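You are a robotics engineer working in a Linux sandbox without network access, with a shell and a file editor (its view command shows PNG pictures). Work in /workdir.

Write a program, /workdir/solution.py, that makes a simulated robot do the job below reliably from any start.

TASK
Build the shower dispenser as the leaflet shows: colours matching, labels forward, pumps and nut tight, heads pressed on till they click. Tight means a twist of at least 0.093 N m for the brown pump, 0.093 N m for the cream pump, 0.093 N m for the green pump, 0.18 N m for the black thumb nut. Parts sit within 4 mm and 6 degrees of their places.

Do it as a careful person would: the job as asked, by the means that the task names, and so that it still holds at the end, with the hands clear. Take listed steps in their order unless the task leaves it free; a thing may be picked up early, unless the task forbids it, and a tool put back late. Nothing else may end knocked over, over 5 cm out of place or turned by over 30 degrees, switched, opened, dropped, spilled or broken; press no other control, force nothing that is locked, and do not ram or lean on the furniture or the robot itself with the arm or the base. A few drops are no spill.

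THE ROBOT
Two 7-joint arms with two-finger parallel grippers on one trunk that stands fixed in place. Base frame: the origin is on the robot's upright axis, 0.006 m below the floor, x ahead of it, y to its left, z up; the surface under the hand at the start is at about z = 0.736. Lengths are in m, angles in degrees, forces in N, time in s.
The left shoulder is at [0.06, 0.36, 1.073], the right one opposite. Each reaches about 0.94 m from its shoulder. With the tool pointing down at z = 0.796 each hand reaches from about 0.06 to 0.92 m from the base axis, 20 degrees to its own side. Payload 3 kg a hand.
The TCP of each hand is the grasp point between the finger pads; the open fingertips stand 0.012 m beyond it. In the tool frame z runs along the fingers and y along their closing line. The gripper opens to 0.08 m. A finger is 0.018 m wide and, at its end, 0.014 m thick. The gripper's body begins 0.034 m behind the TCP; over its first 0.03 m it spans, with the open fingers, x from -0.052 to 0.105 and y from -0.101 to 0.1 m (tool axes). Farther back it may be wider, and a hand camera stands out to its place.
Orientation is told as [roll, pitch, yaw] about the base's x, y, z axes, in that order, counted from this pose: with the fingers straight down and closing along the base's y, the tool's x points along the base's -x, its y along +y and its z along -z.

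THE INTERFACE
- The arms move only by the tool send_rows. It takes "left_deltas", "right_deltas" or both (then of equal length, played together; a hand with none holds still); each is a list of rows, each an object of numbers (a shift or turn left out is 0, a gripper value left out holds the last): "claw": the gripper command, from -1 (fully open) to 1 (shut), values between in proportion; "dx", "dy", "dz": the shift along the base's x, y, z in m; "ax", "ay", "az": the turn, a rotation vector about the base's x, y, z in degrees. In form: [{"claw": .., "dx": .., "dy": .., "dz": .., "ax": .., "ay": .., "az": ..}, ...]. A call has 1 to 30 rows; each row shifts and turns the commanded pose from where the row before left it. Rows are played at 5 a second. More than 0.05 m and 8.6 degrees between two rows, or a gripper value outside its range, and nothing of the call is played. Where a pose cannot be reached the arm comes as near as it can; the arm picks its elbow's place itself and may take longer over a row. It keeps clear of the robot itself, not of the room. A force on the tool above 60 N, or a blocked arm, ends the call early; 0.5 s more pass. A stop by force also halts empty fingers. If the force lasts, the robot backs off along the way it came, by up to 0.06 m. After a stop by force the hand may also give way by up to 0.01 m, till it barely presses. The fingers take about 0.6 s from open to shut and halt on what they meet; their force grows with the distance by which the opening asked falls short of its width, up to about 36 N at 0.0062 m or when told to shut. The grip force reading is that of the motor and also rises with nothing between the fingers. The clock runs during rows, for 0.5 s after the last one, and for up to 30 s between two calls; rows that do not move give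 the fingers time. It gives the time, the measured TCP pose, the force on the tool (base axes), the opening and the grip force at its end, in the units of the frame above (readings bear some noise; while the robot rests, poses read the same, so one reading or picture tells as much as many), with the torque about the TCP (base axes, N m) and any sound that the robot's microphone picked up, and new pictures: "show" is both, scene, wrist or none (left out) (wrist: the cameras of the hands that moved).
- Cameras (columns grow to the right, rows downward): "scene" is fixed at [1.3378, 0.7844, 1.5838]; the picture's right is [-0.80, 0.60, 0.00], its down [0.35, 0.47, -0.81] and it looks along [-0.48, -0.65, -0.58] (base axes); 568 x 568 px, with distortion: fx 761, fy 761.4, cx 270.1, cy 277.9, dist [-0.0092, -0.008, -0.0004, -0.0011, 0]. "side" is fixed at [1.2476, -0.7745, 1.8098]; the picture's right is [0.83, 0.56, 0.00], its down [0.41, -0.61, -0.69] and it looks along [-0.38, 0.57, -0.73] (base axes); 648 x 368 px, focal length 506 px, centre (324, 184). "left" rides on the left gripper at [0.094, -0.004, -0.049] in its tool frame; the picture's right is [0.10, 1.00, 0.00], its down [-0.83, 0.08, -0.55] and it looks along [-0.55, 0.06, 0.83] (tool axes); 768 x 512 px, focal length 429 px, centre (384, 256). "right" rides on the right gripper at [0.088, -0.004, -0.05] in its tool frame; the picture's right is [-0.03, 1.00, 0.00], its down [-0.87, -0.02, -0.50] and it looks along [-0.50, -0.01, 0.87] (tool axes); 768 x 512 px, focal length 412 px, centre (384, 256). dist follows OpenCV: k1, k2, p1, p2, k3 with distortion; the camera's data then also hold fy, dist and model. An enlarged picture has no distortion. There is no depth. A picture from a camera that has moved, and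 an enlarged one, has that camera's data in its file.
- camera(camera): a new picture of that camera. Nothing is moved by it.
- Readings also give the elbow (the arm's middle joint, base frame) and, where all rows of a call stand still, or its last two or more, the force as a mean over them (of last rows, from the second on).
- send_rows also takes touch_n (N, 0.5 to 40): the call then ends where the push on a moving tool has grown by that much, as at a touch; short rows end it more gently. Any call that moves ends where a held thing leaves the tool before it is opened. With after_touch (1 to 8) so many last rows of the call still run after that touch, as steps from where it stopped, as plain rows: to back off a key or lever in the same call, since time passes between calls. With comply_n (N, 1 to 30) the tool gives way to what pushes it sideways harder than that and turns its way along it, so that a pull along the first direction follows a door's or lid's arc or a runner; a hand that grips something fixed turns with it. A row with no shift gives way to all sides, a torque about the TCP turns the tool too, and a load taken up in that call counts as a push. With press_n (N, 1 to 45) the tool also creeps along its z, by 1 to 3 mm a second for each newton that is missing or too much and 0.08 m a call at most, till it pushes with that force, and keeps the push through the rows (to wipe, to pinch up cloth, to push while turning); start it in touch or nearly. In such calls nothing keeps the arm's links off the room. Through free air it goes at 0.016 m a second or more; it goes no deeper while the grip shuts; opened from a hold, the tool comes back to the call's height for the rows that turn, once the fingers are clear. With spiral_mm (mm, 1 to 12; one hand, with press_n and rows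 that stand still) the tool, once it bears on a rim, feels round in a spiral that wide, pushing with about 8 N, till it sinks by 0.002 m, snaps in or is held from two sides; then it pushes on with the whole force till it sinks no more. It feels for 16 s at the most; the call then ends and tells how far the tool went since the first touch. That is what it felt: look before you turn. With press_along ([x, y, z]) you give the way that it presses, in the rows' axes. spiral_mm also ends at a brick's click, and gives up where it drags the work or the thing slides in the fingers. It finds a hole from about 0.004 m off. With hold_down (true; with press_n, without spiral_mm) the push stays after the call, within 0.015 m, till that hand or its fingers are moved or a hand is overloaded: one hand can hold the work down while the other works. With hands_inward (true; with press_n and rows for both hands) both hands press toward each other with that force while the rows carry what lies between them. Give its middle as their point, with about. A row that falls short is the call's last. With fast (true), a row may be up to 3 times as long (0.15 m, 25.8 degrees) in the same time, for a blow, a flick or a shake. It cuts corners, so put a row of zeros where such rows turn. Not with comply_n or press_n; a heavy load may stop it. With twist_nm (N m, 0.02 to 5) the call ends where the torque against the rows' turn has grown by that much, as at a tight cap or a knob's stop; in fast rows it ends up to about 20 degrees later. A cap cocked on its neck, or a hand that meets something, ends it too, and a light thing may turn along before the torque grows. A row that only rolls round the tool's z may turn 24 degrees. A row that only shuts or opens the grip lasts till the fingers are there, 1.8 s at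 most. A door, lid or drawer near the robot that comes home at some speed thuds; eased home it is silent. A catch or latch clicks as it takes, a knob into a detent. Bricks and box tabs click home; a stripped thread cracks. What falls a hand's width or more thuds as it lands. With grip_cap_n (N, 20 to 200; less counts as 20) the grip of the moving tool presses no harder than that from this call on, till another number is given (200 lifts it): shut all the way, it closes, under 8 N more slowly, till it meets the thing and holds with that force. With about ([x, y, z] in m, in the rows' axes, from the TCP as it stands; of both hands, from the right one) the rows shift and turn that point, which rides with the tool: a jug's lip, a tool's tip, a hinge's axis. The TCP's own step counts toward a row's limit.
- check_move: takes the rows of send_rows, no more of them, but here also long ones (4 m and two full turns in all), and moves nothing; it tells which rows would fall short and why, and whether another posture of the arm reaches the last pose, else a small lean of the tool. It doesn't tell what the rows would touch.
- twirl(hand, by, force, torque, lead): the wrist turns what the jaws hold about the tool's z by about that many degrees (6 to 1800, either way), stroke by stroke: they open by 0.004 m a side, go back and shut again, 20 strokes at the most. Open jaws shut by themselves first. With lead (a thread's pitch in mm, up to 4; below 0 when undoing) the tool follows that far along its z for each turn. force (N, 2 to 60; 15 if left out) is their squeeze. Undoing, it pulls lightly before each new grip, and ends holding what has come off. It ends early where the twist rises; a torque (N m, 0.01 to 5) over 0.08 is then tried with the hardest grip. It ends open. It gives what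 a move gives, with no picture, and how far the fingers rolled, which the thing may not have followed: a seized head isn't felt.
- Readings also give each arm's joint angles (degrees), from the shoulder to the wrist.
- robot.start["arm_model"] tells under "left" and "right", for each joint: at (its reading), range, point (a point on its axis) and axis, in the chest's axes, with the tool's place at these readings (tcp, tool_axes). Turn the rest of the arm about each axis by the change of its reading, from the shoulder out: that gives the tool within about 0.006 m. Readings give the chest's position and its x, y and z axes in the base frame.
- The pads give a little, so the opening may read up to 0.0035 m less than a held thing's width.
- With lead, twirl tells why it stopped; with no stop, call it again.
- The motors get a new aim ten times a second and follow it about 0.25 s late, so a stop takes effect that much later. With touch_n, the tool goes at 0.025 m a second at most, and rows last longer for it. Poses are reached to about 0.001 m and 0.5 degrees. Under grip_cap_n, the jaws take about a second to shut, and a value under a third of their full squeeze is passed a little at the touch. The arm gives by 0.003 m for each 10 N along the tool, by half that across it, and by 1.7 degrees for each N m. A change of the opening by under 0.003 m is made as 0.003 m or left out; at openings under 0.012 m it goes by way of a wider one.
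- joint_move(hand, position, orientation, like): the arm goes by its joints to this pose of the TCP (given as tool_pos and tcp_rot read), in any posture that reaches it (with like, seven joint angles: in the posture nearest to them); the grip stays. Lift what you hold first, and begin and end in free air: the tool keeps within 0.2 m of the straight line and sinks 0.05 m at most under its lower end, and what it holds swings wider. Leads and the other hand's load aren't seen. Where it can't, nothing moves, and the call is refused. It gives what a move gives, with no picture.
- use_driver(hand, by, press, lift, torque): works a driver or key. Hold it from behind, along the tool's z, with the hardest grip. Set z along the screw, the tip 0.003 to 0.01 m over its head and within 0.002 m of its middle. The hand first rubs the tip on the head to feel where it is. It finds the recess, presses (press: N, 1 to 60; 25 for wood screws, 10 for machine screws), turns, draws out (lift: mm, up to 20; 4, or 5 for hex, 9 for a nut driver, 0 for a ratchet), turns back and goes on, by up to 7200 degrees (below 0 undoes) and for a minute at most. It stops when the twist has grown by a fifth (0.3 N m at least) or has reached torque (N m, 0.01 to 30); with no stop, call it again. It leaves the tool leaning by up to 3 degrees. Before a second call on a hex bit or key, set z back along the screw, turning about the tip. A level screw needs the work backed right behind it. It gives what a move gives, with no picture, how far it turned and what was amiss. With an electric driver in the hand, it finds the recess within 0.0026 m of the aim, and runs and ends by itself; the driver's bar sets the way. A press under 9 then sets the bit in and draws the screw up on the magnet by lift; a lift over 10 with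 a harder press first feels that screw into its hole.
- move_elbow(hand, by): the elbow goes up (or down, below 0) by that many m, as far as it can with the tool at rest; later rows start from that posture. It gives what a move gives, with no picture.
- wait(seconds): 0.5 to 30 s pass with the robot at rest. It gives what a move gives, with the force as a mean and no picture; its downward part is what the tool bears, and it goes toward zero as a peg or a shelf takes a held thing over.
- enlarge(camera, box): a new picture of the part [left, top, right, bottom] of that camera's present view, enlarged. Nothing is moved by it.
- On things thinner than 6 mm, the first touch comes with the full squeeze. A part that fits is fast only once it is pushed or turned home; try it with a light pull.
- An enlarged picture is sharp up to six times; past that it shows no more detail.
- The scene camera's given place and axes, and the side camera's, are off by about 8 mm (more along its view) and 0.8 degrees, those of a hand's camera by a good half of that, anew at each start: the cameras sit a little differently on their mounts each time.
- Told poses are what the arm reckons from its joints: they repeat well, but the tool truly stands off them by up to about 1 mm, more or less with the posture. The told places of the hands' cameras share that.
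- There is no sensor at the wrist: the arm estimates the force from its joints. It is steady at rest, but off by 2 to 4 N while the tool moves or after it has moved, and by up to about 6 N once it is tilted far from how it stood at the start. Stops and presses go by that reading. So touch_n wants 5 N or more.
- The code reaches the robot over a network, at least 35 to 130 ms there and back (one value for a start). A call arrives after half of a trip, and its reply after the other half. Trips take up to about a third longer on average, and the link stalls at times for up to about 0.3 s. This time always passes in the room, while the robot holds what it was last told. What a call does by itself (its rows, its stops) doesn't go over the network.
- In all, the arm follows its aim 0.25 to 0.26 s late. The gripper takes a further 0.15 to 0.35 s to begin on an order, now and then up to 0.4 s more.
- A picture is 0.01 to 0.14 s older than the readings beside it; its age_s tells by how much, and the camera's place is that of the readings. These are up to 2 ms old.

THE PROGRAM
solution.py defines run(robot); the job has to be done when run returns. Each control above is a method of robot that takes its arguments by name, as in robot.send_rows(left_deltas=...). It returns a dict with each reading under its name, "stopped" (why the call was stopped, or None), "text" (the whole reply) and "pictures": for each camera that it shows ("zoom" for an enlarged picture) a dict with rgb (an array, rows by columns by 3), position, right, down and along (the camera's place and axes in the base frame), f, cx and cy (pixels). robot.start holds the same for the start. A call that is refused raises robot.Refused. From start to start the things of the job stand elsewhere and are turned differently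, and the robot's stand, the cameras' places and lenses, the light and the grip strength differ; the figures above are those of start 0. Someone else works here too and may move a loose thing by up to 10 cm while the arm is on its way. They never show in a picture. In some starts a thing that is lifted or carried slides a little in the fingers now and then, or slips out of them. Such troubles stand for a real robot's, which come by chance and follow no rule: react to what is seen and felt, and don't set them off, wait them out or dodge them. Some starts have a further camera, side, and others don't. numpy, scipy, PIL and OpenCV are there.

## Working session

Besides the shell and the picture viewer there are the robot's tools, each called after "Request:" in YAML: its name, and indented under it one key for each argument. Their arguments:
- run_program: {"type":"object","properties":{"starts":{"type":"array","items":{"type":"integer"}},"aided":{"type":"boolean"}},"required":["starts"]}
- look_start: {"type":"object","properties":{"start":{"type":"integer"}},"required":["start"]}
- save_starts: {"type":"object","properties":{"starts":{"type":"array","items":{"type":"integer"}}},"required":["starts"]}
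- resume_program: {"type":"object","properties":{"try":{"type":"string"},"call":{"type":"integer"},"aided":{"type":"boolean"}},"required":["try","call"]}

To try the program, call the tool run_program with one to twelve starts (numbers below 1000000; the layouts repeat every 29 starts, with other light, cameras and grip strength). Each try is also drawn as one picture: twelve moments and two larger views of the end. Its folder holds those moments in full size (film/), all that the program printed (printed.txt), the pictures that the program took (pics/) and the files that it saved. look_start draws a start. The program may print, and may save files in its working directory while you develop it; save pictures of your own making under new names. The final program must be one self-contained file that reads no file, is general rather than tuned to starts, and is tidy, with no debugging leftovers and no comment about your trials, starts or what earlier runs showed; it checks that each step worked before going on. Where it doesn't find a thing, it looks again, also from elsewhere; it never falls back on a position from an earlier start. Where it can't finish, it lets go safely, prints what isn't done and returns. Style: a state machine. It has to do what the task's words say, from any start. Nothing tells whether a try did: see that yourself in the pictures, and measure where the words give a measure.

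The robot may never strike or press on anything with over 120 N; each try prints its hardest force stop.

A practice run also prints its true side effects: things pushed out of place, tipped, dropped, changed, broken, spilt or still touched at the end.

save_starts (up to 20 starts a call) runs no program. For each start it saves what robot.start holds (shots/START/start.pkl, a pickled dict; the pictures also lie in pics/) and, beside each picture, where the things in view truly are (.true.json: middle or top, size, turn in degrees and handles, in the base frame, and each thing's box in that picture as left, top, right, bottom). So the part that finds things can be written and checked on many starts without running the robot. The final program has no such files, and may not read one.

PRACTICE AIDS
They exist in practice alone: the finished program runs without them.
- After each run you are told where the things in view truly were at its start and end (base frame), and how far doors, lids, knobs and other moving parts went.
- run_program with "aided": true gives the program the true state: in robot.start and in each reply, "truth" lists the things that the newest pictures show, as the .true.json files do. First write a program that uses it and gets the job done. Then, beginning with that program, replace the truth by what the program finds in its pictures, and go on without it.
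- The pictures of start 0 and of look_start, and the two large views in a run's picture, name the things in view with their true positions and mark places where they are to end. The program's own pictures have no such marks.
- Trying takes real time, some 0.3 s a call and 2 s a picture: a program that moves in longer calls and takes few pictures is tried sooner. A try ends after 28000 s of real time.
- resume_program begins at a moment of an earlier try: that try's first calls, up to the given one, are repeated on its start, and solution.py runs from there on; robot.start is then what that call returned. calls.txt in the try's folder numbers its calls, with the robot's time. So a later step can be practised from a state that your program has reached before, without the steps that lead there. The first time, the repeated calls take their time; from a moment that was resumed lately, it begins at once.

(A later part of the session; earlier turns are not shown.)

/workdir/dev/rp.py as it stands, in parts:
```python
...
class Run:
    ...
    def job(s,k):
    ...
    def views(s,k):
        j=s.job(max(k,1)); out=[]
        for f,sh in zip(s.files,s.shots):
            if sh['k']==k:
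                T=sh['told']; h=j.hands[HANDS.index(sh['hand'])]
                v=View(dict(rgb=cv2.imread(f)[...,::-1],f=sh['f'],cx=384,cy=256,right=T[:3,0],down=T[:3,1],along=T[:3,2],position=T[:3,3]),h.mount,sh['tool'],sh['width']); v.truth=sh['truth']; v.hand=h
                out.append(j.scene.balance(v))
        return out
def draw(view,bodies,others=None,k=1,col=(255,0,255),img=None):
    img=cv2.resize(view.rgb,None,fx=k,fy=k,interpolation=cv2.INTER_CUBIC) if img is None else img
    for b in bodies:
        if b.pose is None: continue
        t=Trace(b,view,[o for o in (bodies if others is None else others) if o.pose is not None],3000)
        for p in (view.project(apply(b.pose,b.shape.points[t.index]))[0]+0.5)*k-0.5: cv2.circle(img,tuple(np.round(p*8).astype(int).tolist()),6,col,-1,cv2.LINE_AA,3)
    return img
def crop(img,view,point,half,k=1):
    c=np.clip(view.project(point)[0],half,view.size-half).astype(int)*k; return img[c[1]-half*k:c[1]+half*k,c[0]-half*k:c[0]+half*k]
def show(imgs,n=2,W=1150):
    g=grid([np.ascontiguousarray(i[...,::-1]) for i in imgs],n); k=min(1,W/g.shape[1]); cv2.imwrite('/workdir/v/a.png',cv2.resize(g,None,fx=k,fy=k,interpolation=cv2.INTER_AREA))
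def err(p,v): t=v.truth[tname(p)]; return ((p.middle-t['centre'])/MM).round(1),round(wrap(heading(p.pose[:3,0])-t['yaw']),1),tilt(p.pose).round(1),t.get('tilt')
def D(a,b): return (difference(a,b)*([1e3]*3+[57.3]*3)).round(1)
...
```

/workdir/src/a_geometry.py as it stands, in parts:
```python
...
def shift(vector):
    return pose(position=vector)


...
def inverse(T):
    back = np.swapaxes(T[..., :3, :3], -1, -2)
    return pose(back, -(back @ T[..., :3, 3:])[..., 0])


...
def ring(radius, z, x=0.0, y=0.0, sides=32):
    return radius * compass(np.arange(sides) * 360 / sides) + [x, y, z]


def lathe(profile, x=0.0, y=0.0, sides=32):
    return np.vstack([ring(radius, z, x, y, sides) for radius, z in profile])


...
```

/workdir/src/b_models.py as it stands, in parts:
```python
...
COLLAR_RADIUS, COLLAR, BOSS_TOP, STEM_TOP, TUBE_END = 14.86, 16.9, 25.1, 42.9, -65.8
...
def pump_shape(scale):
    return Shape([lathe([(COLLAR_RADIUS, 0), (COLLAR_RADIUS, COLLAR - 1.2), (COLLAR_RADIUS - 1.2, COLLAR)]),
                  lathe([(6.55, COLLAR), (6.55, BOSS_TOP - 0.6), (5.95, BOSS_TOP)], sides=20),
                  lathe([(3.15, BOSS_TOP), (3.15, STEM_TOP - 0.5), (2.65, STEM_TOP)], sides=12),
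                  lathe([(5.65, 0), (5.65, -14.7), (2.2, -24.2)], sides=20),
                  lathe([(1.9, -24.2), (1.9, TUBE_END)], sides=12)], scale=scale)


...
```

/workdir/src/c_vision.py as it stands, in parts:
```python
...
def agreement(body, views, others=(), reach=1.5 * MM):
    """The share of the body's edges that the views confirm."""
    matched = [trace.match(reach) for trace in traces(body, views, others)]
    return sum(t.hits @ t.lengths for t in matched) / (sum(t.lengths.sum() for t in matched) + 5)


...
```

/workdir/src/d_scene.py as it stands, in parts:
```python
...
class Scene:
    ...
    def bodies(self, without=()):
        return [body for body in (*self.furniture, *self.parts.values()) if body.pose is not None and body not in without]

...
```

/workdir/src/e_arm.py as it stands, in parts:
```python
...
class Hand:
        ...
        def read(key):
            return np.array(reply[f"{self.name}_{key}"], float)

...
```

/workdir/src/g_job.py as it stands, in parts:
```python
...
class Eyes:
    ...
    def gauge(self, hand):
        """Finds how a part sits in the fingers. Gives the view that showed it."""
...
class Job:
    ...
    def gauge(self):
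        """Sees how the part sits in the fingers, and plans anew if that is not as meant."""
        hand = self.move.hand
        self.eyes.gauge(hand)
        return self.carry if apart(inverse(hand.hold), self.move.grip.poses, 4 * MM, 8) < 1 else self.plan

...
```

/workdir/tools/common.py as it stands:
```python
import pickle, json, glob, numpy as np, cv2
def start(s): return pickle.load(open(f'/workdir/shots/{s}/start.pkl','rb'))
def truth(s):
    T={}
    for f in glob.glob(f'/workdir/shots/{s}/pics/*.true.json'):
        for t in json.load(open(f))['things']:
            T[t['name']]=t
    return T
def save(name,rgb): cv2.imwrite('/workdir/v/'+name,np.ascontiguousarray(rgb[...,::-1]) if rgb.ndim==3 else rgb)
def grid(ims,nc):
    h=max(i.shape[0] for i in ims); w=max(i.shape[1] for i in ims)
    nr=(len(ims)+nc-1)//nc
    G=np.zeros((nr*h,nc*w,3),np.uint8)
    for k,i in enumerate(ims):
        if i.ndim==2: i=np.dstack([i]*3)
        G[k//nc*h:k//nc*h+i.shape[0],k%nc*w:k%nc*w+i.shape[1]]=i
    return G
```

```bash
cd /workdir && python tools/lg.py 025_start2 43 70 -v -h | cut -c1-200; python tools/lg.py 025_start2 139 153 -v -h | cut -c1-200
```

```text
43 PLAN gpu seat left lean 60 w 31.0 cost 2.5 [ 0. 4. 11.]
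44 #113 l  {w: 43.0} z 0.8929 F [1.0, 1.0, 0.2] w 43.0 g 0.2  |
44 #116 l  {w: 43.0} z 0.8042 F [2.5, 1.6, 1.6] w 43.0 g 0.0  |
44 APPRO gpu tilt 86.5/86 err [-0.5 -0.3 0.4] yaw -168.8 True
45 #118 l [-22.5, -3.8, -44.8] {touch_n: 7} z 0.7583 F [1.5, -0.3, 1.0] w 43.0 g 0.0  |
45 #119 l  {w: 0.0} z 0.7587 F [2.3, 0.6, 0.6] w 30.5 g 40.7  |
45 #120 l [0.0, 0.0, 10.0] {touch_n: 15} z 0.7685 F [1.5, 0.1, 0.3] w 30.5 g 40.9  |
45 #121 l [0.0, 0.0, 50.0] {touch_n: 15} z 0.8194 F [0.9, 1.1, -0.9] w 30.5 g 40.5  |
46 GAUGE gpu tilt 86.7/87 err [-0.7 0.1 1. ] yaw -169.6 True hold [ 0.5 0.1 -0.1 0.1 0.4 -0.2]
48 AIM gpu tilt 0.6/7 err [-0.1 0.1 -0.4] yaw -108.5 misfit 0.6 87.9 0.6 True holder err [0.6 1.4 0.7] 0.3 mate [-0.2 -0.5] hold [ 0.6 0.1 0. 0.1 -7. -0.4]
49 #131 l [-0.4, 0.5, 1.0]  z 0.9362 F [0.9, 0.1, -0.4] w 30.5 g 40.8  |
49 #132 l [0.0, 0.0, -89.0] {touch_n: 6} z 0.9225 F [0.0, 1.0, 2.0] w 30.5 g 40.9 STOP row 6: touch |
49 #133 l [0.0, 0.0, 3.0]  z 0.9258 F [1.3, 0.1, -0.3] w 30.5 g 41.0  |
49 #134 l [-0.7, -1.1, 0.0]  z 0.9255 F [-0.4, -0.1, 1.3] w 30.5 g 40.7  |
49 #135 l [0.0, 0.0, -78.4] {touch_n: 6} z 0.9225 F [0.3, -1.6, 1.3] w 30.5 g 41.0 STOP row 3: touch |
49 #136 l [0.0, 0.0, 3.0]  z 0.9259 F [0.3, -0.1, 0.4] w 30.5 g 41.1  |
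49 #137 l [1.4, 2.2, 0.0]  z 0.9257 F [0.8, -0.2, 0.3] w 30.5 g 41.3  |
49 #138 l [0.0, 0.0, -78.4] {touch_n: 6} z 0.9227 F [0.7, -1.4, 0.9] w 30.5 g 41.2 STOP row 3: touch |
49 #139 l [0.0, 0.0, 3.0]  z 0.9258 F [0.4, -0.1, -0.1] w 30.5 g 41.1  |
49 #140 l [-0.1, -2.2, 0.0]  z 0.9256 F [1.8, -0.6, 1.1] w 30.5 g 41.4  |
49 #141 l [0.0, 0.0, -78.6] {touch_n: 6} z 0.9227 F [0.3, 1.2, 2.2] w 30.5 g 40.8 STOP row 4: touch |
49 #142 l [0.0, 0.0, 3.0]  z 0.9251 F [0.8, 0.4, -1.2] w 30.5 g 41.0  |
49 #143 l [-1.2, 2.3, 0.0]  z 0.9254 F [0.6, 0.9, 0.9] w 30.5 g 40.8  |
49 #144 l [0.0, 0.0, -78.6] {touch_n: 6} z 0.9227 F [1.0, -0.7, -0.8] w 30.5 g 40.9 STOP row 4: touch |
49 #145 l [0.0, 0.0, 3.0]  z 0.9250 F [0.3, 1.4, -0.7] w 30.5 g 40.6  |
49 #146 l [1.9, -1.2, 0.0]  z 0.9259 F [0.4, 0.4, -0.1] w 30.5 g 41.2  |
49 #147 l [0.0, 0.0, -78.6] {touch_n: 6} z 0.9227 F [0.5, 0.9, 1.1] w 30.5 g 40.6 STOP row 3: touch |
49 #148 l [0.0, 0.0, 3.0]  z 0.9253 F [1.0, 1.0, -1.0] w 30.5 g 41.4  |
49 #149 l [-2.6, 0.1, 0.0]  z 0.9253 F [0.7, 0.9, -0.4] w 30.5 g 41.0  |
49 #150 l [0.0, 0.0, -78.6] {touch_n: 6} z 0.9224 F [2.3, 1.9, 0.7] w 30.5 g 40.9 STOP row 3: touch |
49 #151 l [0.0, 0.0, 3.0]  z 0.9256 F [1.2, 0.4, -0.3] w 30.5 g 41.3  |
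49 #152 l [-0.1, -2.2, 0.0]  z 0.9256 F [1.7, 2.0, 0.2] w 30.5 g 40.9  |
49 #153 l [0.0, 0.0, -78.3] {touch_n: 6} z 0.9213 F [1.9, 1.0, 0.2] w 30.5 g 40.8 STOP row 4: touch |
49 #154 l [0.0, 0.0, 3.0]  z 0.9254 F [1.1, 0.7, 0.7] w 30.5 g 41.2  |
49 #155 l [2.7, 4.2, 0.0]  z 0.9256 F [1.0, 0.1, 0.2] w 30.5 g 40.8  |
49 #156 l [0.0, 0.0, -77.2] {touch_n: 6} z 0.9226 F [0.6, 0.4, 1.2] w 30.5 g 41.1 STOP row 3: touch |
49 #157 l [0.0, 0.0, 3.0]  z 0.9251 F [0.9, -0.6, -0.3] w 30.5 g 40.8  |
49 #158 l [-1.5, -4.6, 0.0]  z 0.9254 F [1.3, 1.4, 0.8] w 30.5 g 40.5  |
49 #159 l [0.0, 0.0, -78.5] {touch_n: 6} z 0.8540 F [-0.1, 0.3, 2.8] w 30.5 g 41.2 STOP row 27: touch |
49 #160 l [0.0, 0.0, 3.0]  z 0.8571 F [0.8, 2.3, -0.8] w 30.5 g 40.3  |
49 #161 l [0.3, 5.0, 0.0]  z 0.8572 F [0.4, -2.8, 0.8] w 30.5 g 40.8  |
49 #162 l [0.0, 0.0, -9.9] {touch_n: 6} z 0.8504 F [0.8, -2.7, 3.8] w 30.5 g 41.1 STOP row 4: touch |
49 INSER gpu misfit 1.3 7.0 0.4 False pecks 11
50 #163 l  {w: 39.0} z 0.8502 F [0.4, -1.1, 1.0] w 38.5 g 0.0  |
50 #164 l [23.2, 36.6, 25.0] {touch_n: 15} z 0.8745 F [0.3, -0.5, -0.2] w 38.5 g 0.1  |
51 #168 l  {w: 43.0} z 0.9020 F [1.7, 1.7, 1.6] w 43.5 g 0.2  |
51 #170 l [-0.5, -0.6, -50.1] {touch_n: 7} z 0.8508 F [1.5, 1.8, 1.0] w 43.5 g 0.0  |
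51 #171 l twirl  {by: 1194.7392351679407, force: 20, torque: 0.18, lead: 3.0} z 0.8458 F [1.1, -0.1, -0.3] w 46.3 g 0.1 STOP the twist at the wrist rose to the torque asked 
51 #172 l  {w: 43.0} z 0.8458 F [1.2, -0.1, -0.3] w 43.4 g 0.1  |
51 #173 l [0.0, 0.0, 50.0] {touch_n: 15} z 0.8964 F [-0.2, 1.3, -1.6] w 43.4 g 0.1  |
51 TIGHT gpu misfit 2.0 1.3 0.0 True
52 INSPE gpu tilt 0.5/0 err [-0.1 1. 0.1] yaw -4.1 misfit 0.6 -0.8 0.5 True holder err [-0.1 0.5 0.7] 0.6
53 JUDGE gpu DONE
55 INSPE cpu tilt 86.5/86 err [ 0.2 -0.3 -0.4] yaw -169.1 True holder err [-0.1 0.5 0.7] 0.6
57 PLAN cpu seat left lean 50 w 31.0 cost 3.0 [ 0. 4. 12.]
58 #185 l  {w: 43.0} z 0.7983 F [2.9, 0.5, 1.8] w 43.4 g 0.1  |
58 APPRO cpu tilt 86.5/86 err [-0. -0.8 -0.4] yaw -169.1 True
59 #187 l [-24.9, -17.1, -40.2] {touch_n: 7} z 0.7572 F [0.7, 2.2, 1.8] w 43.4 g 0.0  |
59 #188 l  {w: 0.0} z 0.7572 F [1.4, 2.9, 2.1] w 30.7 g 40.5  |
59 #189 l [0.0, 0.0, 10.0] {touch_n: 15} z 0.7677 F [0.9, 1.1, -0.6] w 30.7 g 40.4  |
59 #190 l [0.0, 0.0, 50.0] {touch_n: 15} z 0.8172 F [1.0, 1.6, -1.9] w 30.7 g 41.1  |
60 GAUGE cpu tilt 82.7/87 err [-0.3 0.2 -1.1] yaw -169.8 True hold [-0.5 0. -1.4 -0. -3.7 -0.1]
62 AIM cpu tilt 0.2/4 err [ 0.3 1. -0.1] yaw -108.4 misfit 0.9 89.1 0.2 True holder err [-0.8 -0.5 0.7] 0.5 mate [-0.2 0.8] hold [-0.7 0.3 -1.5 -0. -3.8 0.1]
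63 #197 l [-0.7, -0.3, -0.2]  z 0.9346 F [1.1, 2.4, -1.1] w 30.7 g 40.8  |
63 #198 l [0.0, 0.0, -89.0] {touch_n: 6} z 0.8540 F [2.7, 1.2, -1.5] w 30.7 g 40.8 STOP row 29: touch |
63 #199 l [0.0, 0.0, 3.0]  z 0.8565 F [1.4, 1.0, -2.1] w 30.7 g 40.6  |
63 #200 l [0.4, 1.2, 0.0]  z 0.8570 F [1.4, 1.4, -1.8] w 30.7 g 40.5  |
63 #201 l [0.0, 0.0, -11.5] {touch_n: 6} z 0.8483 F [1.8, 1.7, -1.1] w 30.5 g 41.0 STOP row 4: touch |
63 INSER cpu misfit 2.2 6.4 0.3 False pecks 2
64 #202 l  {w: 39.0} z 0.8482 F [1.7, 1.2, -1.3] w 38.5 g 0.0  |
64 #203 l [-11.5, -36.5, 32.1] {touch_n: 15} z 0.8803 F [1.7, 1.4, -2.0] w 38.5 g 0.0  |
65 #208 l  {w: 43.0} z 0.9014 F [-0.5, 1.0, 0.7] w 43.5 g 0.1  |
65 #210 l [-0.6, -1.0, -49.9] {touch_n: 7} z 0.8513 F [1.6, 1.5, 0.9] w 43.5 g 0.2  |
65 #211 l twirl  {by: 1254.7412488604803, force: 20, torque: 0.18, lead: 3.0} z 0.8455 F [2.2, -0.3, 1.4] w 47.5 g 0.0 STOP the twist at the wrist rose to the torque asked f
65 #212 l  {w: 43.0} z 0.8455 F [2.3, -0.2, 1.5] w 43.5 g 0.1  |
65 #213 l [0.0, 0.0, 50.0] {touch_n: 15} z 0.8953 F [1.6, 1.7, 0.1] w 43.5 g 0.2  |
65 TIGHT cpu misfit 1.1 1.0 0.0 True
66 INSPE cpu tilt 0.3/0 err [-0.6 1.6 2.7] yaw 175.6 misfit 2.1 1.7 0.3 True holder err [ 0.2 -0.1 0.7] 0.3
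67 JUDGE cpu DONE
69 INSPE bpu tilt 86.7/86 err [-0.1 0.9 -0.1] yaw -11.6 True holder err [0.1 0.3 0.7] 0.1
139 PLAN che seat left lean 10 w 25.1 cost 1.1 [ 0. -1. 19.]
140 #410 l  {w: 37.1} z 0.8082 F [1.2, 2.4, 0.6] w 38.2 g 0.0  |
140 APPRO che tilt 0.0/0 err [-0.9 0.3 1. ] yaw -0.3 True
141 #412 l [7.2, -2.8, -49.2] {touch_n: 7} z 0.7591 F [-0.1, 1.2, 0.3] w 38.2 g 0.1  |
141 #413 l  {w: 0.0} z 0.7591 F [-0.1, 1.1, 0.2] w 23.9 g 40.8  |
141 #414 l [0.0, 0.0, 10.0] {touch_n: 15} z 0.7689 F [0.8, 1.5, -0.3] w 23.9 g 41.2  |
141 #415 l [0.0, 0.0, 50.0] {touch_n: 15} z 0.8193 F [1.9, 1.0, -0.6] w 23.9 g 40.6  |
142 GAUGE che tilt 0.3/0 err [-0.1 0.1 0.3] yaw 0.9 True hold [-0.3 0.3 0.3 -0.2 0.1 -0.3]
144 AIM che tilt 0.3/1 err [ 1.1 -0.4 0.5] yaw 0.9 misfit 1.2 34.3 0.3 True holder err [ 0.9 -0.3 0.7] -0.3 mate [-1. 0.3] hold [ 0. 0.5 0.7 -0.7 0.1 -0.6]
145 #427 l [-0.1, -0.0, 0.0]  z 0.9194 F [1.5, 0.9, -0.9] w 23.9 g 41.3  |
145 #428 l [0.0, 0.0, -40.0] {touch_n: 6} z 0.8871 F [0.5, 1.3, 0.9] w 23.9 g 41.1 STOP row 13: touch |
145 INSER che misfit 0.5 3.6 0.1 False pecks 1
146 #429 l  {press_n: 20, press_along: [0, 0, -1]} z 0.8868 F [-0.8, 3.6, 21.0] w 23.9 g 40.8  |
146 #430 l  {press_n: 32, press_along: [0, 0, -1]} z 0.8856 F [-2.7, 3.3, 31.6] w 23.9 g 41.0  | heard: snap
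146 #431 l  {press_n: 45, press_along: [0, 0, -1]} z 0.8850 F [-5.3, 5.1, 45.3] w 23.9 g 40.9  |
146 PRESS che misfit 3.4 1.6 1.1 False
147 #432 l  {w: 33.1} z 0.8852 F [0.7, 0.7, -0.3] w 32.9 g 0.1  |
147 #433 l [8.6, -1.3, 49.2] {touch_n: 15} z 0.9082 F [1.5, 2.4, -0.9] w 32.9 g 0.0  |
148 INSPE che tilt 0.8/0 err [0.4 0.1 0. ] yaw -0.3 misfit 0.4 2.2 1.0 True holder err [0.9 0.7 0.7] -0.3
151 PLAN che seat left lean 0 w 25.1 cost 0.3 [ 0. 0. 14.]
152 #440 l  {w: 37.1} z 0.9302 F [-0.6, 0.9, 1.1] w 37.0 g 0.0  |
152 APPRO che tilt 0.8/0 err [0.2 0.1 0. ] yaw -0.5 misfit 0.3 2.2 1.2 True
153 #442 l [-0.6, -0.5, -50.0] {touch_n: 7} z 0.8811 F [1.7, 1.6, 1.2] w 37.0 g 0.1  |
153 #443 l  {w: 0.0} z 0.8809 F [1.5, 2.1, 1.9] w 24.2 g 41.1  |
153 #444 l [0.0, 0.1, 10.0] {touch_n: 15} z 0.8810 F [2.3, 2.0, 0.9] w 24.2 g 40.8 STOP row 1: touch |
153 #445 l [-0.0, -0.0, -0.9] {touch_n: 15} z 0.8806 F [2.0, 2.1, 1.0] w 24.2 g 41.1  |
153 #446 l  {w: 37.1} z 0.8806 F [2.0, 2.1, 0.6] w 37.2 g 0.0  |
153 Trouble: the fingers did not get the cream head
```

```bash
cd /workdir/dev && cat > t30.py <<'E'
from rp import *
R=Run('025_start2'); out=[]
for k in (46,48,60,62):
    v=R.views(k)[-1]; j=R.job(k+1); h=v.hand; p=h.load; p.pose=v.tool@h.hold
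    print(k,len(R.views(k)),D(inverse(h.grip.poses),h.hold))
    j=R.job(k+1); p.pose=v.tool@h.hold
    img=draw(v,[p],k=2)
    a=agreement(p,[v]); p.pose=v.tool@inverse(h.grip.poses); print(a,agreement(p,[v]))
    img=draw(v,[p],k=2,col=(0,255,255),img=img)
    out.append(crop(img,v,p.centre,140,2))
show(out,2)
E
OPENBLAS_NUM_THREADS=1 python t30.py
```

```text
46 1 [ 0.3  0.  -0.3  0.   0.   0. ]
0.8667390958391054 0.8356991684351412
48 3 [ 0.5  0.1 -0.1  0.1  0.4 -0.2]
0.7665830034129483 0.7614562553540271
60 1 [-0.3  0.  -1.1  0.   0.   0. ]
0.8383295751863127 0.7516235828490537
62 1 [-0.5  0.  -1.4 -0.  -3.7 -0.1]
0.7583271196264156 0.5788098738043962
```

View /workdir/v/a.png

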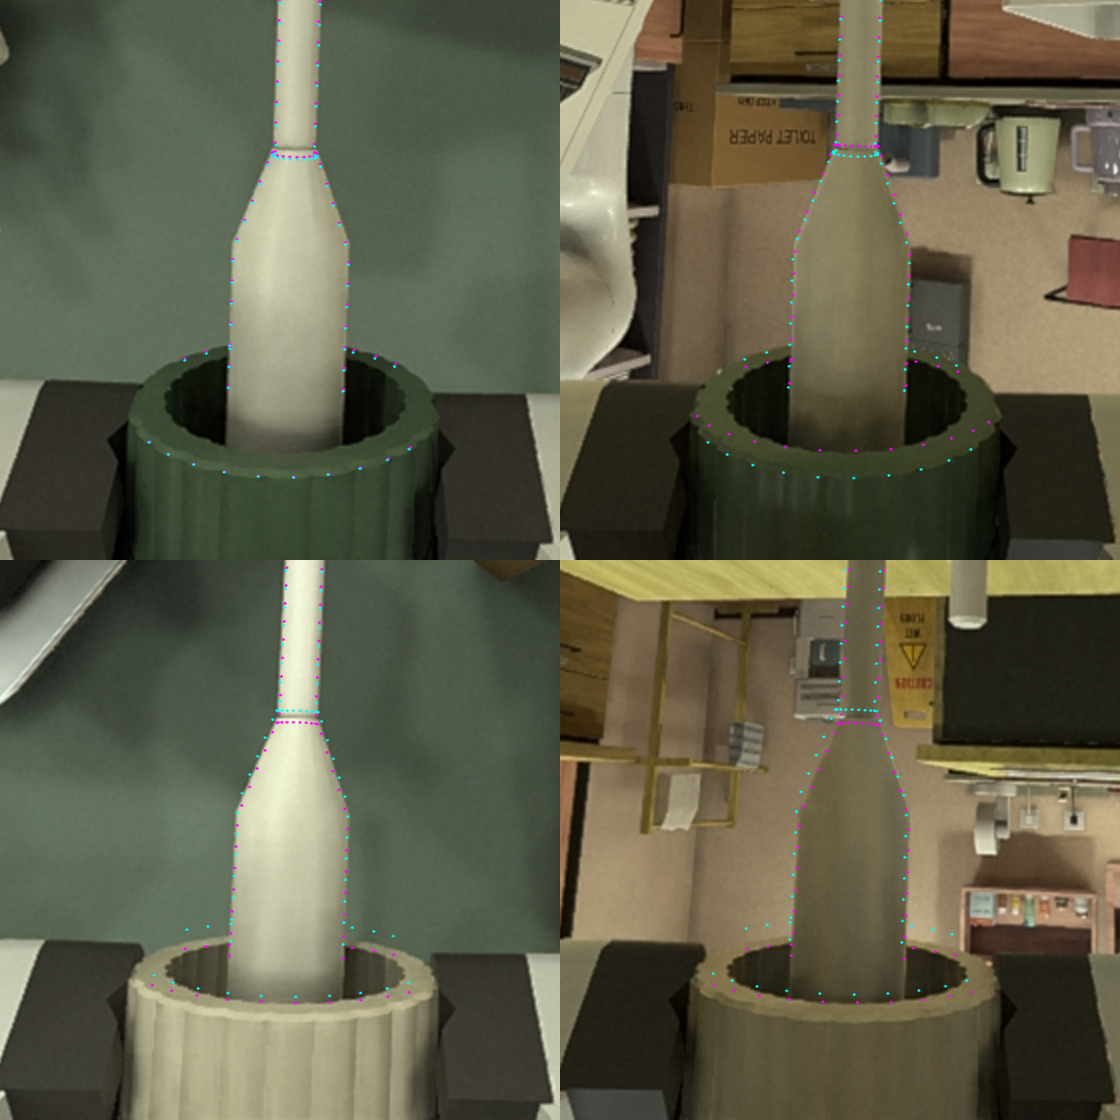

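```bash
cd /workdir && python - <<'E'
import re
p='src/b_models.py'; s=open(p).read()
s=s.replace("lathe([(1.9, -24.2), (1.9, TUBE_END)], sides=12)], scale=scale)","lathe([(1.9, -24.2), (1.9, TUBE_END)], sides=12)], [(ring(11.6, 0), -Z)], scale)")
open(p,'w').write(s)
E
cd dev; cat > t31.py <<'E'
"""replay of in-hand gauges against truth"""
from rp import *
import g_job,c_vision
for name in sys.argv[1:]:
  R=Run(name)
  for k,(st,d) in enumerate(R.snaps):
    if st not in('gauge','aim'): continue
    for v in R.views(k)[:1]+R.views(k)[1:][-1:]:
        j=R.job(k); h=v.hand; p=h.load
        if not p: continue
        h.pose=v.tool; h.picture=lambda:v; 
        p.pose=v.tool@inverse(h.grip.poses); e0=err(p,v); h.hold=shift([0,0,0])@inverse(h.grip.poses)
        j.eyes.gauge(h); e=err(p,v)
        print(name,k,st,p.name,'lean %.0f'%h.grip.leans,'plan',*e0[:3],'| fit',*e,'agr %.2f'%agreement(p,[v],j.scene.bodies([p])),D(inverse(h.grip.poses),h.hold)[3:])
E
OPENBLAS_NUM_THREADS=1 python t31.py 025_start2 025_start0 | cut -c11-
```

```text
 7 gauge brown bottle lean 0 plan [1.1 0.7 1.6] 0.1 0.1 | fit [0.6 0.1 1.3] 0.3 0.2 0 agr 0.89 [ 0.1 -0.3 -0.2]
 9 aim brown bottle lean 0 plan [0.9 0.1 2. ] -0.4 0.4 | fit [-0.3  0.5  1.3] -0.2 0.4 0 agr 0.89 [ 0.  -0.1 -0.2]
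 20 gauge green bottle lean 0 plan [-0.3 -0.2  1.5] -0.5 0.1 | fit [-0.5  0.3  1.4] -0.4 0.4 0 agr 0.87 [-0.5 -0.2 -0.1]
 22 aim green bottle lean 0 plan [0.5 1.  2.8] 0.3 0.8 | fit [1.6 0.5 2.2] 0.4 0.2 0 agr 0.82 [-0.6 -0.2 -0.1]
 33 gauge cream bottle lean 0 plan [0.5 0.3 0.9] 0.5 0.2 | fit [-0.2 -0.1  0.4] 0.2 0.3 0 agr 0.78 [ 0.2 -0.1  0.3]
 35 aim cream bottle lean 0 plan [0.4 0.4 0.6] 0.7 0.4 | fit [-0.1  0.2  0.2] 0.4 0.2 0 agr 0.78 [ 0.3 -0.   0.3]
 46 gauge green pump lean 60 plan [-0.3  0.1  0.6] -169.8 86.3 | fit [-0.6  0.1  0.5] -169.6 86.8 87 agr 0.86 [ 0.1  0.5 -0.2]
 48 aim green pump lean 60 plan [-0.1 -0.7 -0.2] -108.3 0.2 | fit [-0.3 -0.1  0.4] -108.4 0.1 0 agr 0.74 [ 0.1  0.1 -0.1]
 48 aim green pump lean 60 plan [0.5 1.1 0.2] -108.7 6.5 | fit [ 0.5  0.8 -0.2] -108.7 6.3 7 agr 0.80 [ 0.1 -0.2 -0.2]
 60 gauge cream pump lean 50 plan [-1.4 -0.6 -1.1] -169.9 86.4 | fit [-0.3  0.2 -0.8] -170.0 86.1 87 agr 0.86 [ 0.  -0.3  0.1]
 62 aim cream pump lean 50 plan [ 0.5  0.7 -1.6] -108.3 3.6 | fit [0.2 0.8 0.1] -108.4 3.0 4 agr 0.75 [-0.1 -0.6  0.2]
 74 gauge brown pump lean 70 plan [ 0.6  1.3 -0.1] -9.7 86.6 | fit [ 0.7  0.2 -0.4] -11.0 85.7 87 agr 0.83 [ 0.3 -0.7  1.6]
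 76 aim brown pump lean 70 plan [-0.6  2.9 -0.1] -73.4 1.8 | fit [ 0.   1.4 -0.1] -74.2 3.2 3 agr 0.79 [ 0.1 -4.3  2.4]
 79 gauge brown pump lean 70 plan [-0.2  2.  -0.6] -74.0 1.7 | fit [ 0.4  0.5 -0.6] -74.7 3.3 3 agr 0.79 [ 0.1 -4.4  2. ]
 81 aim brown pump lean 70 plan [-0.3  2.  -0.1] -73.8 5.2 | fit [ 0.3  0.5 -0.5] -74.7 1.1 1 agr 0.82 [ 0.2 -3.8  2. ]
 84 gauge brown pump lean 70 plan [ 2.   2.9 -0.4] -73.3 5.1 | fit [ 1.3  1.9 -0.8] -73.7 2.0 2 agr 0.82 [ 0.4 -5.2  0. ]
 87 aim brown pump lean 70 plan [ 2.1  2.1 -0.2] -73.7 6.5 | fit [ 1.3  1.1 -0.5] -73.8 1.1 2 agr 0.82 [ 0.3 -5.4 -0.2]
 101 gauge brown pump lean 100 plan [0.1 0.1 0.5] -9.1 87.1 | fit [0.4 0.4 0.8] -9.0 85.7 87 agr 0.69 [-0.   1.4 -0.1]
 103 aim brown pump lean 100 plan [ 0.8 -1.3  0.1] -69.0 1.3 | fit [ 0.4 -0.5  0.3] -69.0 2.0 1 agr 0.75 [-0.   3.3  0.1]
 103 aim brown pump lean 100 plan [ 0.4 -1.4 -0.1] -68.1 3.5 | fit [ 0.2 -0.5 -0. ] -68.1 0.3 1 agr 0.73 [0.  3.2 0.1]
 115 gauge steel plate lean 0 plan [-0.4 -0.1  0.2] 0.4 0.2 | fit [-0.3  0.1  0.8] 0.4 0.1 0 agr 0.82 [-0.  -0.3  0. ]
 117 aim steel plate lean 0 plan [ 0.3 -0.7  1.1] 0.3 0.3 | fit [ 0.2 -0.4  1.8] 0.2 0.2 0 agr 0.85 [ 0.3 -0.3  0.1]
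 117 aim steel plate lean 0 plan [-0.6  0.1  1.3] 0.4 0.3 | fit [-0.5  0.1  1.1] 0.3 0.3 0 agr 0.86 [ 0.3 -0.2  0.1]
 128 gauge black nut lean 0 plan [-0.2 -0.2  1.5] -51.6 0.1 | fit [-0.7 -0.1  0.9] -51.6 0.2 0 agr 0.73 [ 0.1 -0.2  0. ]
 130 aim black nut lean 0 plan [-0.5  0.   2. ] -65.9 0.0 | fit [-1.1 -0.5  1.1] -65.9 0.3 0 agr 0.72 [-0.1 -0.3 -0. ]
 130 aim black nut lean 0 plan [-0.1 -0.9  1.2] -65.9 0.5 | fit [-0.9 -1.   0.4] -65.9 0.7 1 agr 0.67 [ 0. -1.  0.]
 142 gauge cream head lean 10 plan [-0.5  0.   0.5] 0.6 0.2 | fit [-0.4  0.2  0.5] 0.9 0.3 0 agr 0.54 [-0.2  0.1 -0.3]
 144 aim cream head lean 10 plan [1.3 0.1 1.4] -0.3 0.3 | fit [1.5 0.1 1.2] 0.4 0.2 1 agr 0.55 [-0.3  0.2 -0.6]
 144 aim cream head lean 10 plan [ 1.3 -0.2  1.2] 0.1 0.4 | fit [ 1.5 -0.2  0.9] 0.6 0.3 1 agr 0.56 [-0.2  0.  -0.4]
 7 gauge steel plate lean 25 plan [-0.   0.8  0.5] 0.4 0.1 | fit [0.5 1.2 0.9] 0.1 1.1 0 agr 0.81 [-0.4 -1.1  0.1]
 9 aim steel plate lean 25 plan [-0.2  0.1  1.6] 0.2 1.1 | fit [-0.4  1.4  1.8] -0.4 1.1 1 agr 0.79 [-1.  -2.   0.2]
 20 gauge brown bottle lean 0 plan [0.5 0.1 0.5] -0.3 0.1 | fit [-0.1 -0.3  0.6] -0.0 0.6 0 agr 0.90 [-0.5 -0.4 -0.3]
 22 aim brown bottle lean 0 plan [-0.3  0.2  0.7] 0.3 0.5 | fit [-0.6  0.2  0.3] -1.2 0.6 0 agr 0.84 [-0.3  0.5  1.5]
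 33 gauge green bottle lean 0 plan [0.2 0.6 1.6] 0.6 0.3 | fit [0.9 0.5 1.1] 0.7 0.4 0 agr 0.77 [ 0.4 -0.2 -0.1]
 35 aim green bottle lean 0 plan [-0.9  0.5  2.2] 0.3 0.7 | fit [-1.1  0.3  1.6] 0.0 1.0 1 agr 0.74 [0.4 0.7 0.3]
 46 gauge cream bottle lean 100 plan [-0.1  0.8 -1.4] 0.0 89.8 | fit [ 1.2  0.4 -1. ] 1.8 90.4 90 agr 0.66 [-0.4  0.6 -1.7]
 48 aim cream bottle lean 100 plan [ 0.1  0.7 -0.7] 0.1 89.4 | fit [ 0.6  0.5 -0.5] 0.0 90.1 90 agr 0.73 [-0.2  0.7  0.1]
 57 gauge cream bottle lean 70 plan [ 0.1  0.8 -0.6] -0.1 90.6 | fit [-0.2  0.6  0. ] -0.2 89.8 90 agr 0.76 [0.3 0.8 0. ]
 59 aim cream bottle lean 70 plan [ 0.1  1.8 -0.9] 0.0 0.6 | fit [-0.1  0.9 -1. ] 0.4 0.2 0 agr 0.76 [0.4 0.8 0. ]
 68 gauge cream bottle lean 0 plan [-0.1 -0.4  0.4] 0.1 0.1 | fit [-0.  -0.5  0.5] 0.0 0.4 0 agr 0.86 [ 0.1 -0.4  0.1]
 70 aim cream bottle lean 0 plan [-0.5  0.4  1.1] 0.7 0.4 | fit [-0.3  0.5  0.7] 0.5 0.8 0 agr 0.80 [0.2 0.4 0.2]
 81 gauge brown pump lean 90 plan [ 0.5  0.6 -0.1] -169.7 86.4 | fit [ 0.2  0.8 -0.1] -169.8 85.9 87 agr 0.75 [-0.   0.5  0.1]
 84 gauge brown pump lean 90 plan [ 0.  -0.2 -1.8] -169.7 86.5 | fit [-0.5 -0.4 -1.1] -169.7 85.9 87 agr 0.72 [-0.   0.6  0. ]
 87 gauge brown pump lean 90 plan [ 0.  -0.2 -1.8] -168.7 86.5 | fit [-0.5 -0.5 -0.9] -168.7 85.9 87 agr 0.72 [-0.   0.6  0.1]
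 99 gauge brown pump lean 90 plan [-0.3  0.2 -0.7] -169.8 86.9 | fit [-0.3  0.2 -0.7] -169.8 86.9 87 agr 0.00 [0. 0. 0.]
```

```bash
cd /workdir && python tools/lg.py 025_start2 76 98 -v -h | cut -c1-200; grep -n "heard" runs/025_start2/calls.txt | head -3; ls runs/025_start2; sed -n 430,431p runs/025_start2/calls.txt
```

```text
76 AIM bpu tilt 3.4/3 err [-0. 1.3 -0.1] yaw -74.5 True holder err [-10.9 -4.7 0.7] 2.1 hold [-0.1 0.8 0.1 0.4 -4.5 2.5]
77 #237 l [-0.5, -1.8, 0.4]  z 0.9280 F [0.7, 0.2, 1.2] w 12.5 g 41.0  |
77 #238 l [0.0, 0.0, -86.0] {touch_n: 6} z 0.9103 F [1.2, 0.1, 0.6] w 12.5 g 40.2 STOP row 7: touch |
77 Trouble: the brown pump met something on its way down
78 #239 l [0.5, 1.8, 17.1] {touch_n: 20} z 0.9277 F [1.1, -0.1, -1.2] w 12.5 g 41.5  |
79 GAUGE bpu tilt 3.8/3 err [ 0.3 0.4 -0.6] yaw -75.3 True hold [-0. 0.8 0.1 0.6 -4.9 2.2]
81 AIM bpu tilt 1.6/1 err [ 0.4 0.6 -0.4] yaw -75.4 True holder err [-10.9 -4.7 0.7] 2.1 hold [ 0.1 0.9 0.3 0.8 -3.3 2.3]
82 #243 l [0.4, 0.9, 0.2]  z 0.9280 F [-0.8, 0.8, 0.9] w 12.5 g 41.0  |
82 #244 l [0.0, 0.0, -86.0] {touch_n: 6} z 0.8589 F [-2.1, 0.4, -0.7] w 12.5 g 40.8 STOP row 20: touch |
82 Trouble: the brown pump met something on its way down
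83 #245 l [-0.4, -0.9, 68.9] {touch_n: 20} z 0.9269 F [0.1, -0.1, -0.9] w 12.5 g 41.3  |
84 GAUGE bpu tilt 2.8/2 err [ 1.2 1.7 -0.8] yaw -74.6 True hold [ 0.3 -0.1 0.2 1.3 -6.7 0.3]
85 PLAN bpu rack left lean 63 w 14.5 cost 0.6 [-0. -1. 30.]
87 AIM bpu tilt 2.1/2 err [ 1.5 1.2 -0.4] yaw -75.0 True holder err [-10.9 -4.7 0.7] 2.1 hold [-0.2 0.3 -0.1 0.2 2.3 0.1]
88 #250 l [0.7, 1.1, -0.2]  z 0.9281 F [1.2, -0.4, 0.9] w 12.5 g 41.0  |
88 #251 l [0.0, 0.0, -86.0] {touch_n: 6} z 0.9108 F [0.4, 0.0, 2.2] w 12.5 g 40.6 STOP row 6: touch |
88 Trouble: the brown pump met something on its way down
89 #252 l [-0.7, -1.1, 17.3] {touch_n: 20} z 0.9286 F [1.4, -0.5, 1.2] w 12.5 g 41.6  |
90 #253 l [0.0, 0.0, -89.3] {touch_n: 6} z 0.9109 F [0.5, 0.8, 0.8] w 12.5 g 40.7 STOP row 6: touch |
90 #254 l  {w: 22.5} z 0.9109 F [0.5, 0.8, 0.9] w 22.4 g 0.1  |
91 #255 l [0.0, 0.0, 17.2] {touch_n: 20} z 0.9280 F [0.8, -0.2, -0.3] w 22.4 g 0.1  |
93 INSPE bpu tilt 86.4/87 err [ 0.3 -0.1 -1.2] yaw -9.6 True holder err [0.6 0.1 0.7] -0.2
95 INSPE bpu tilt 86.9/87 err [ 0.2 0.5 -0.1] yaw -9.5 True holder err [0.6 0.1 0.7] -0.0
98 PLAN bpu seat right lean 100 w 31.0 cost 4.5 [0. 2. 8.]
calls.txt
film
film.png
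log.txt
pics
printed.txt
snaps.pkl
solution.py
430 1089.5 s send_rows
431 1092.6 s send_rows
```

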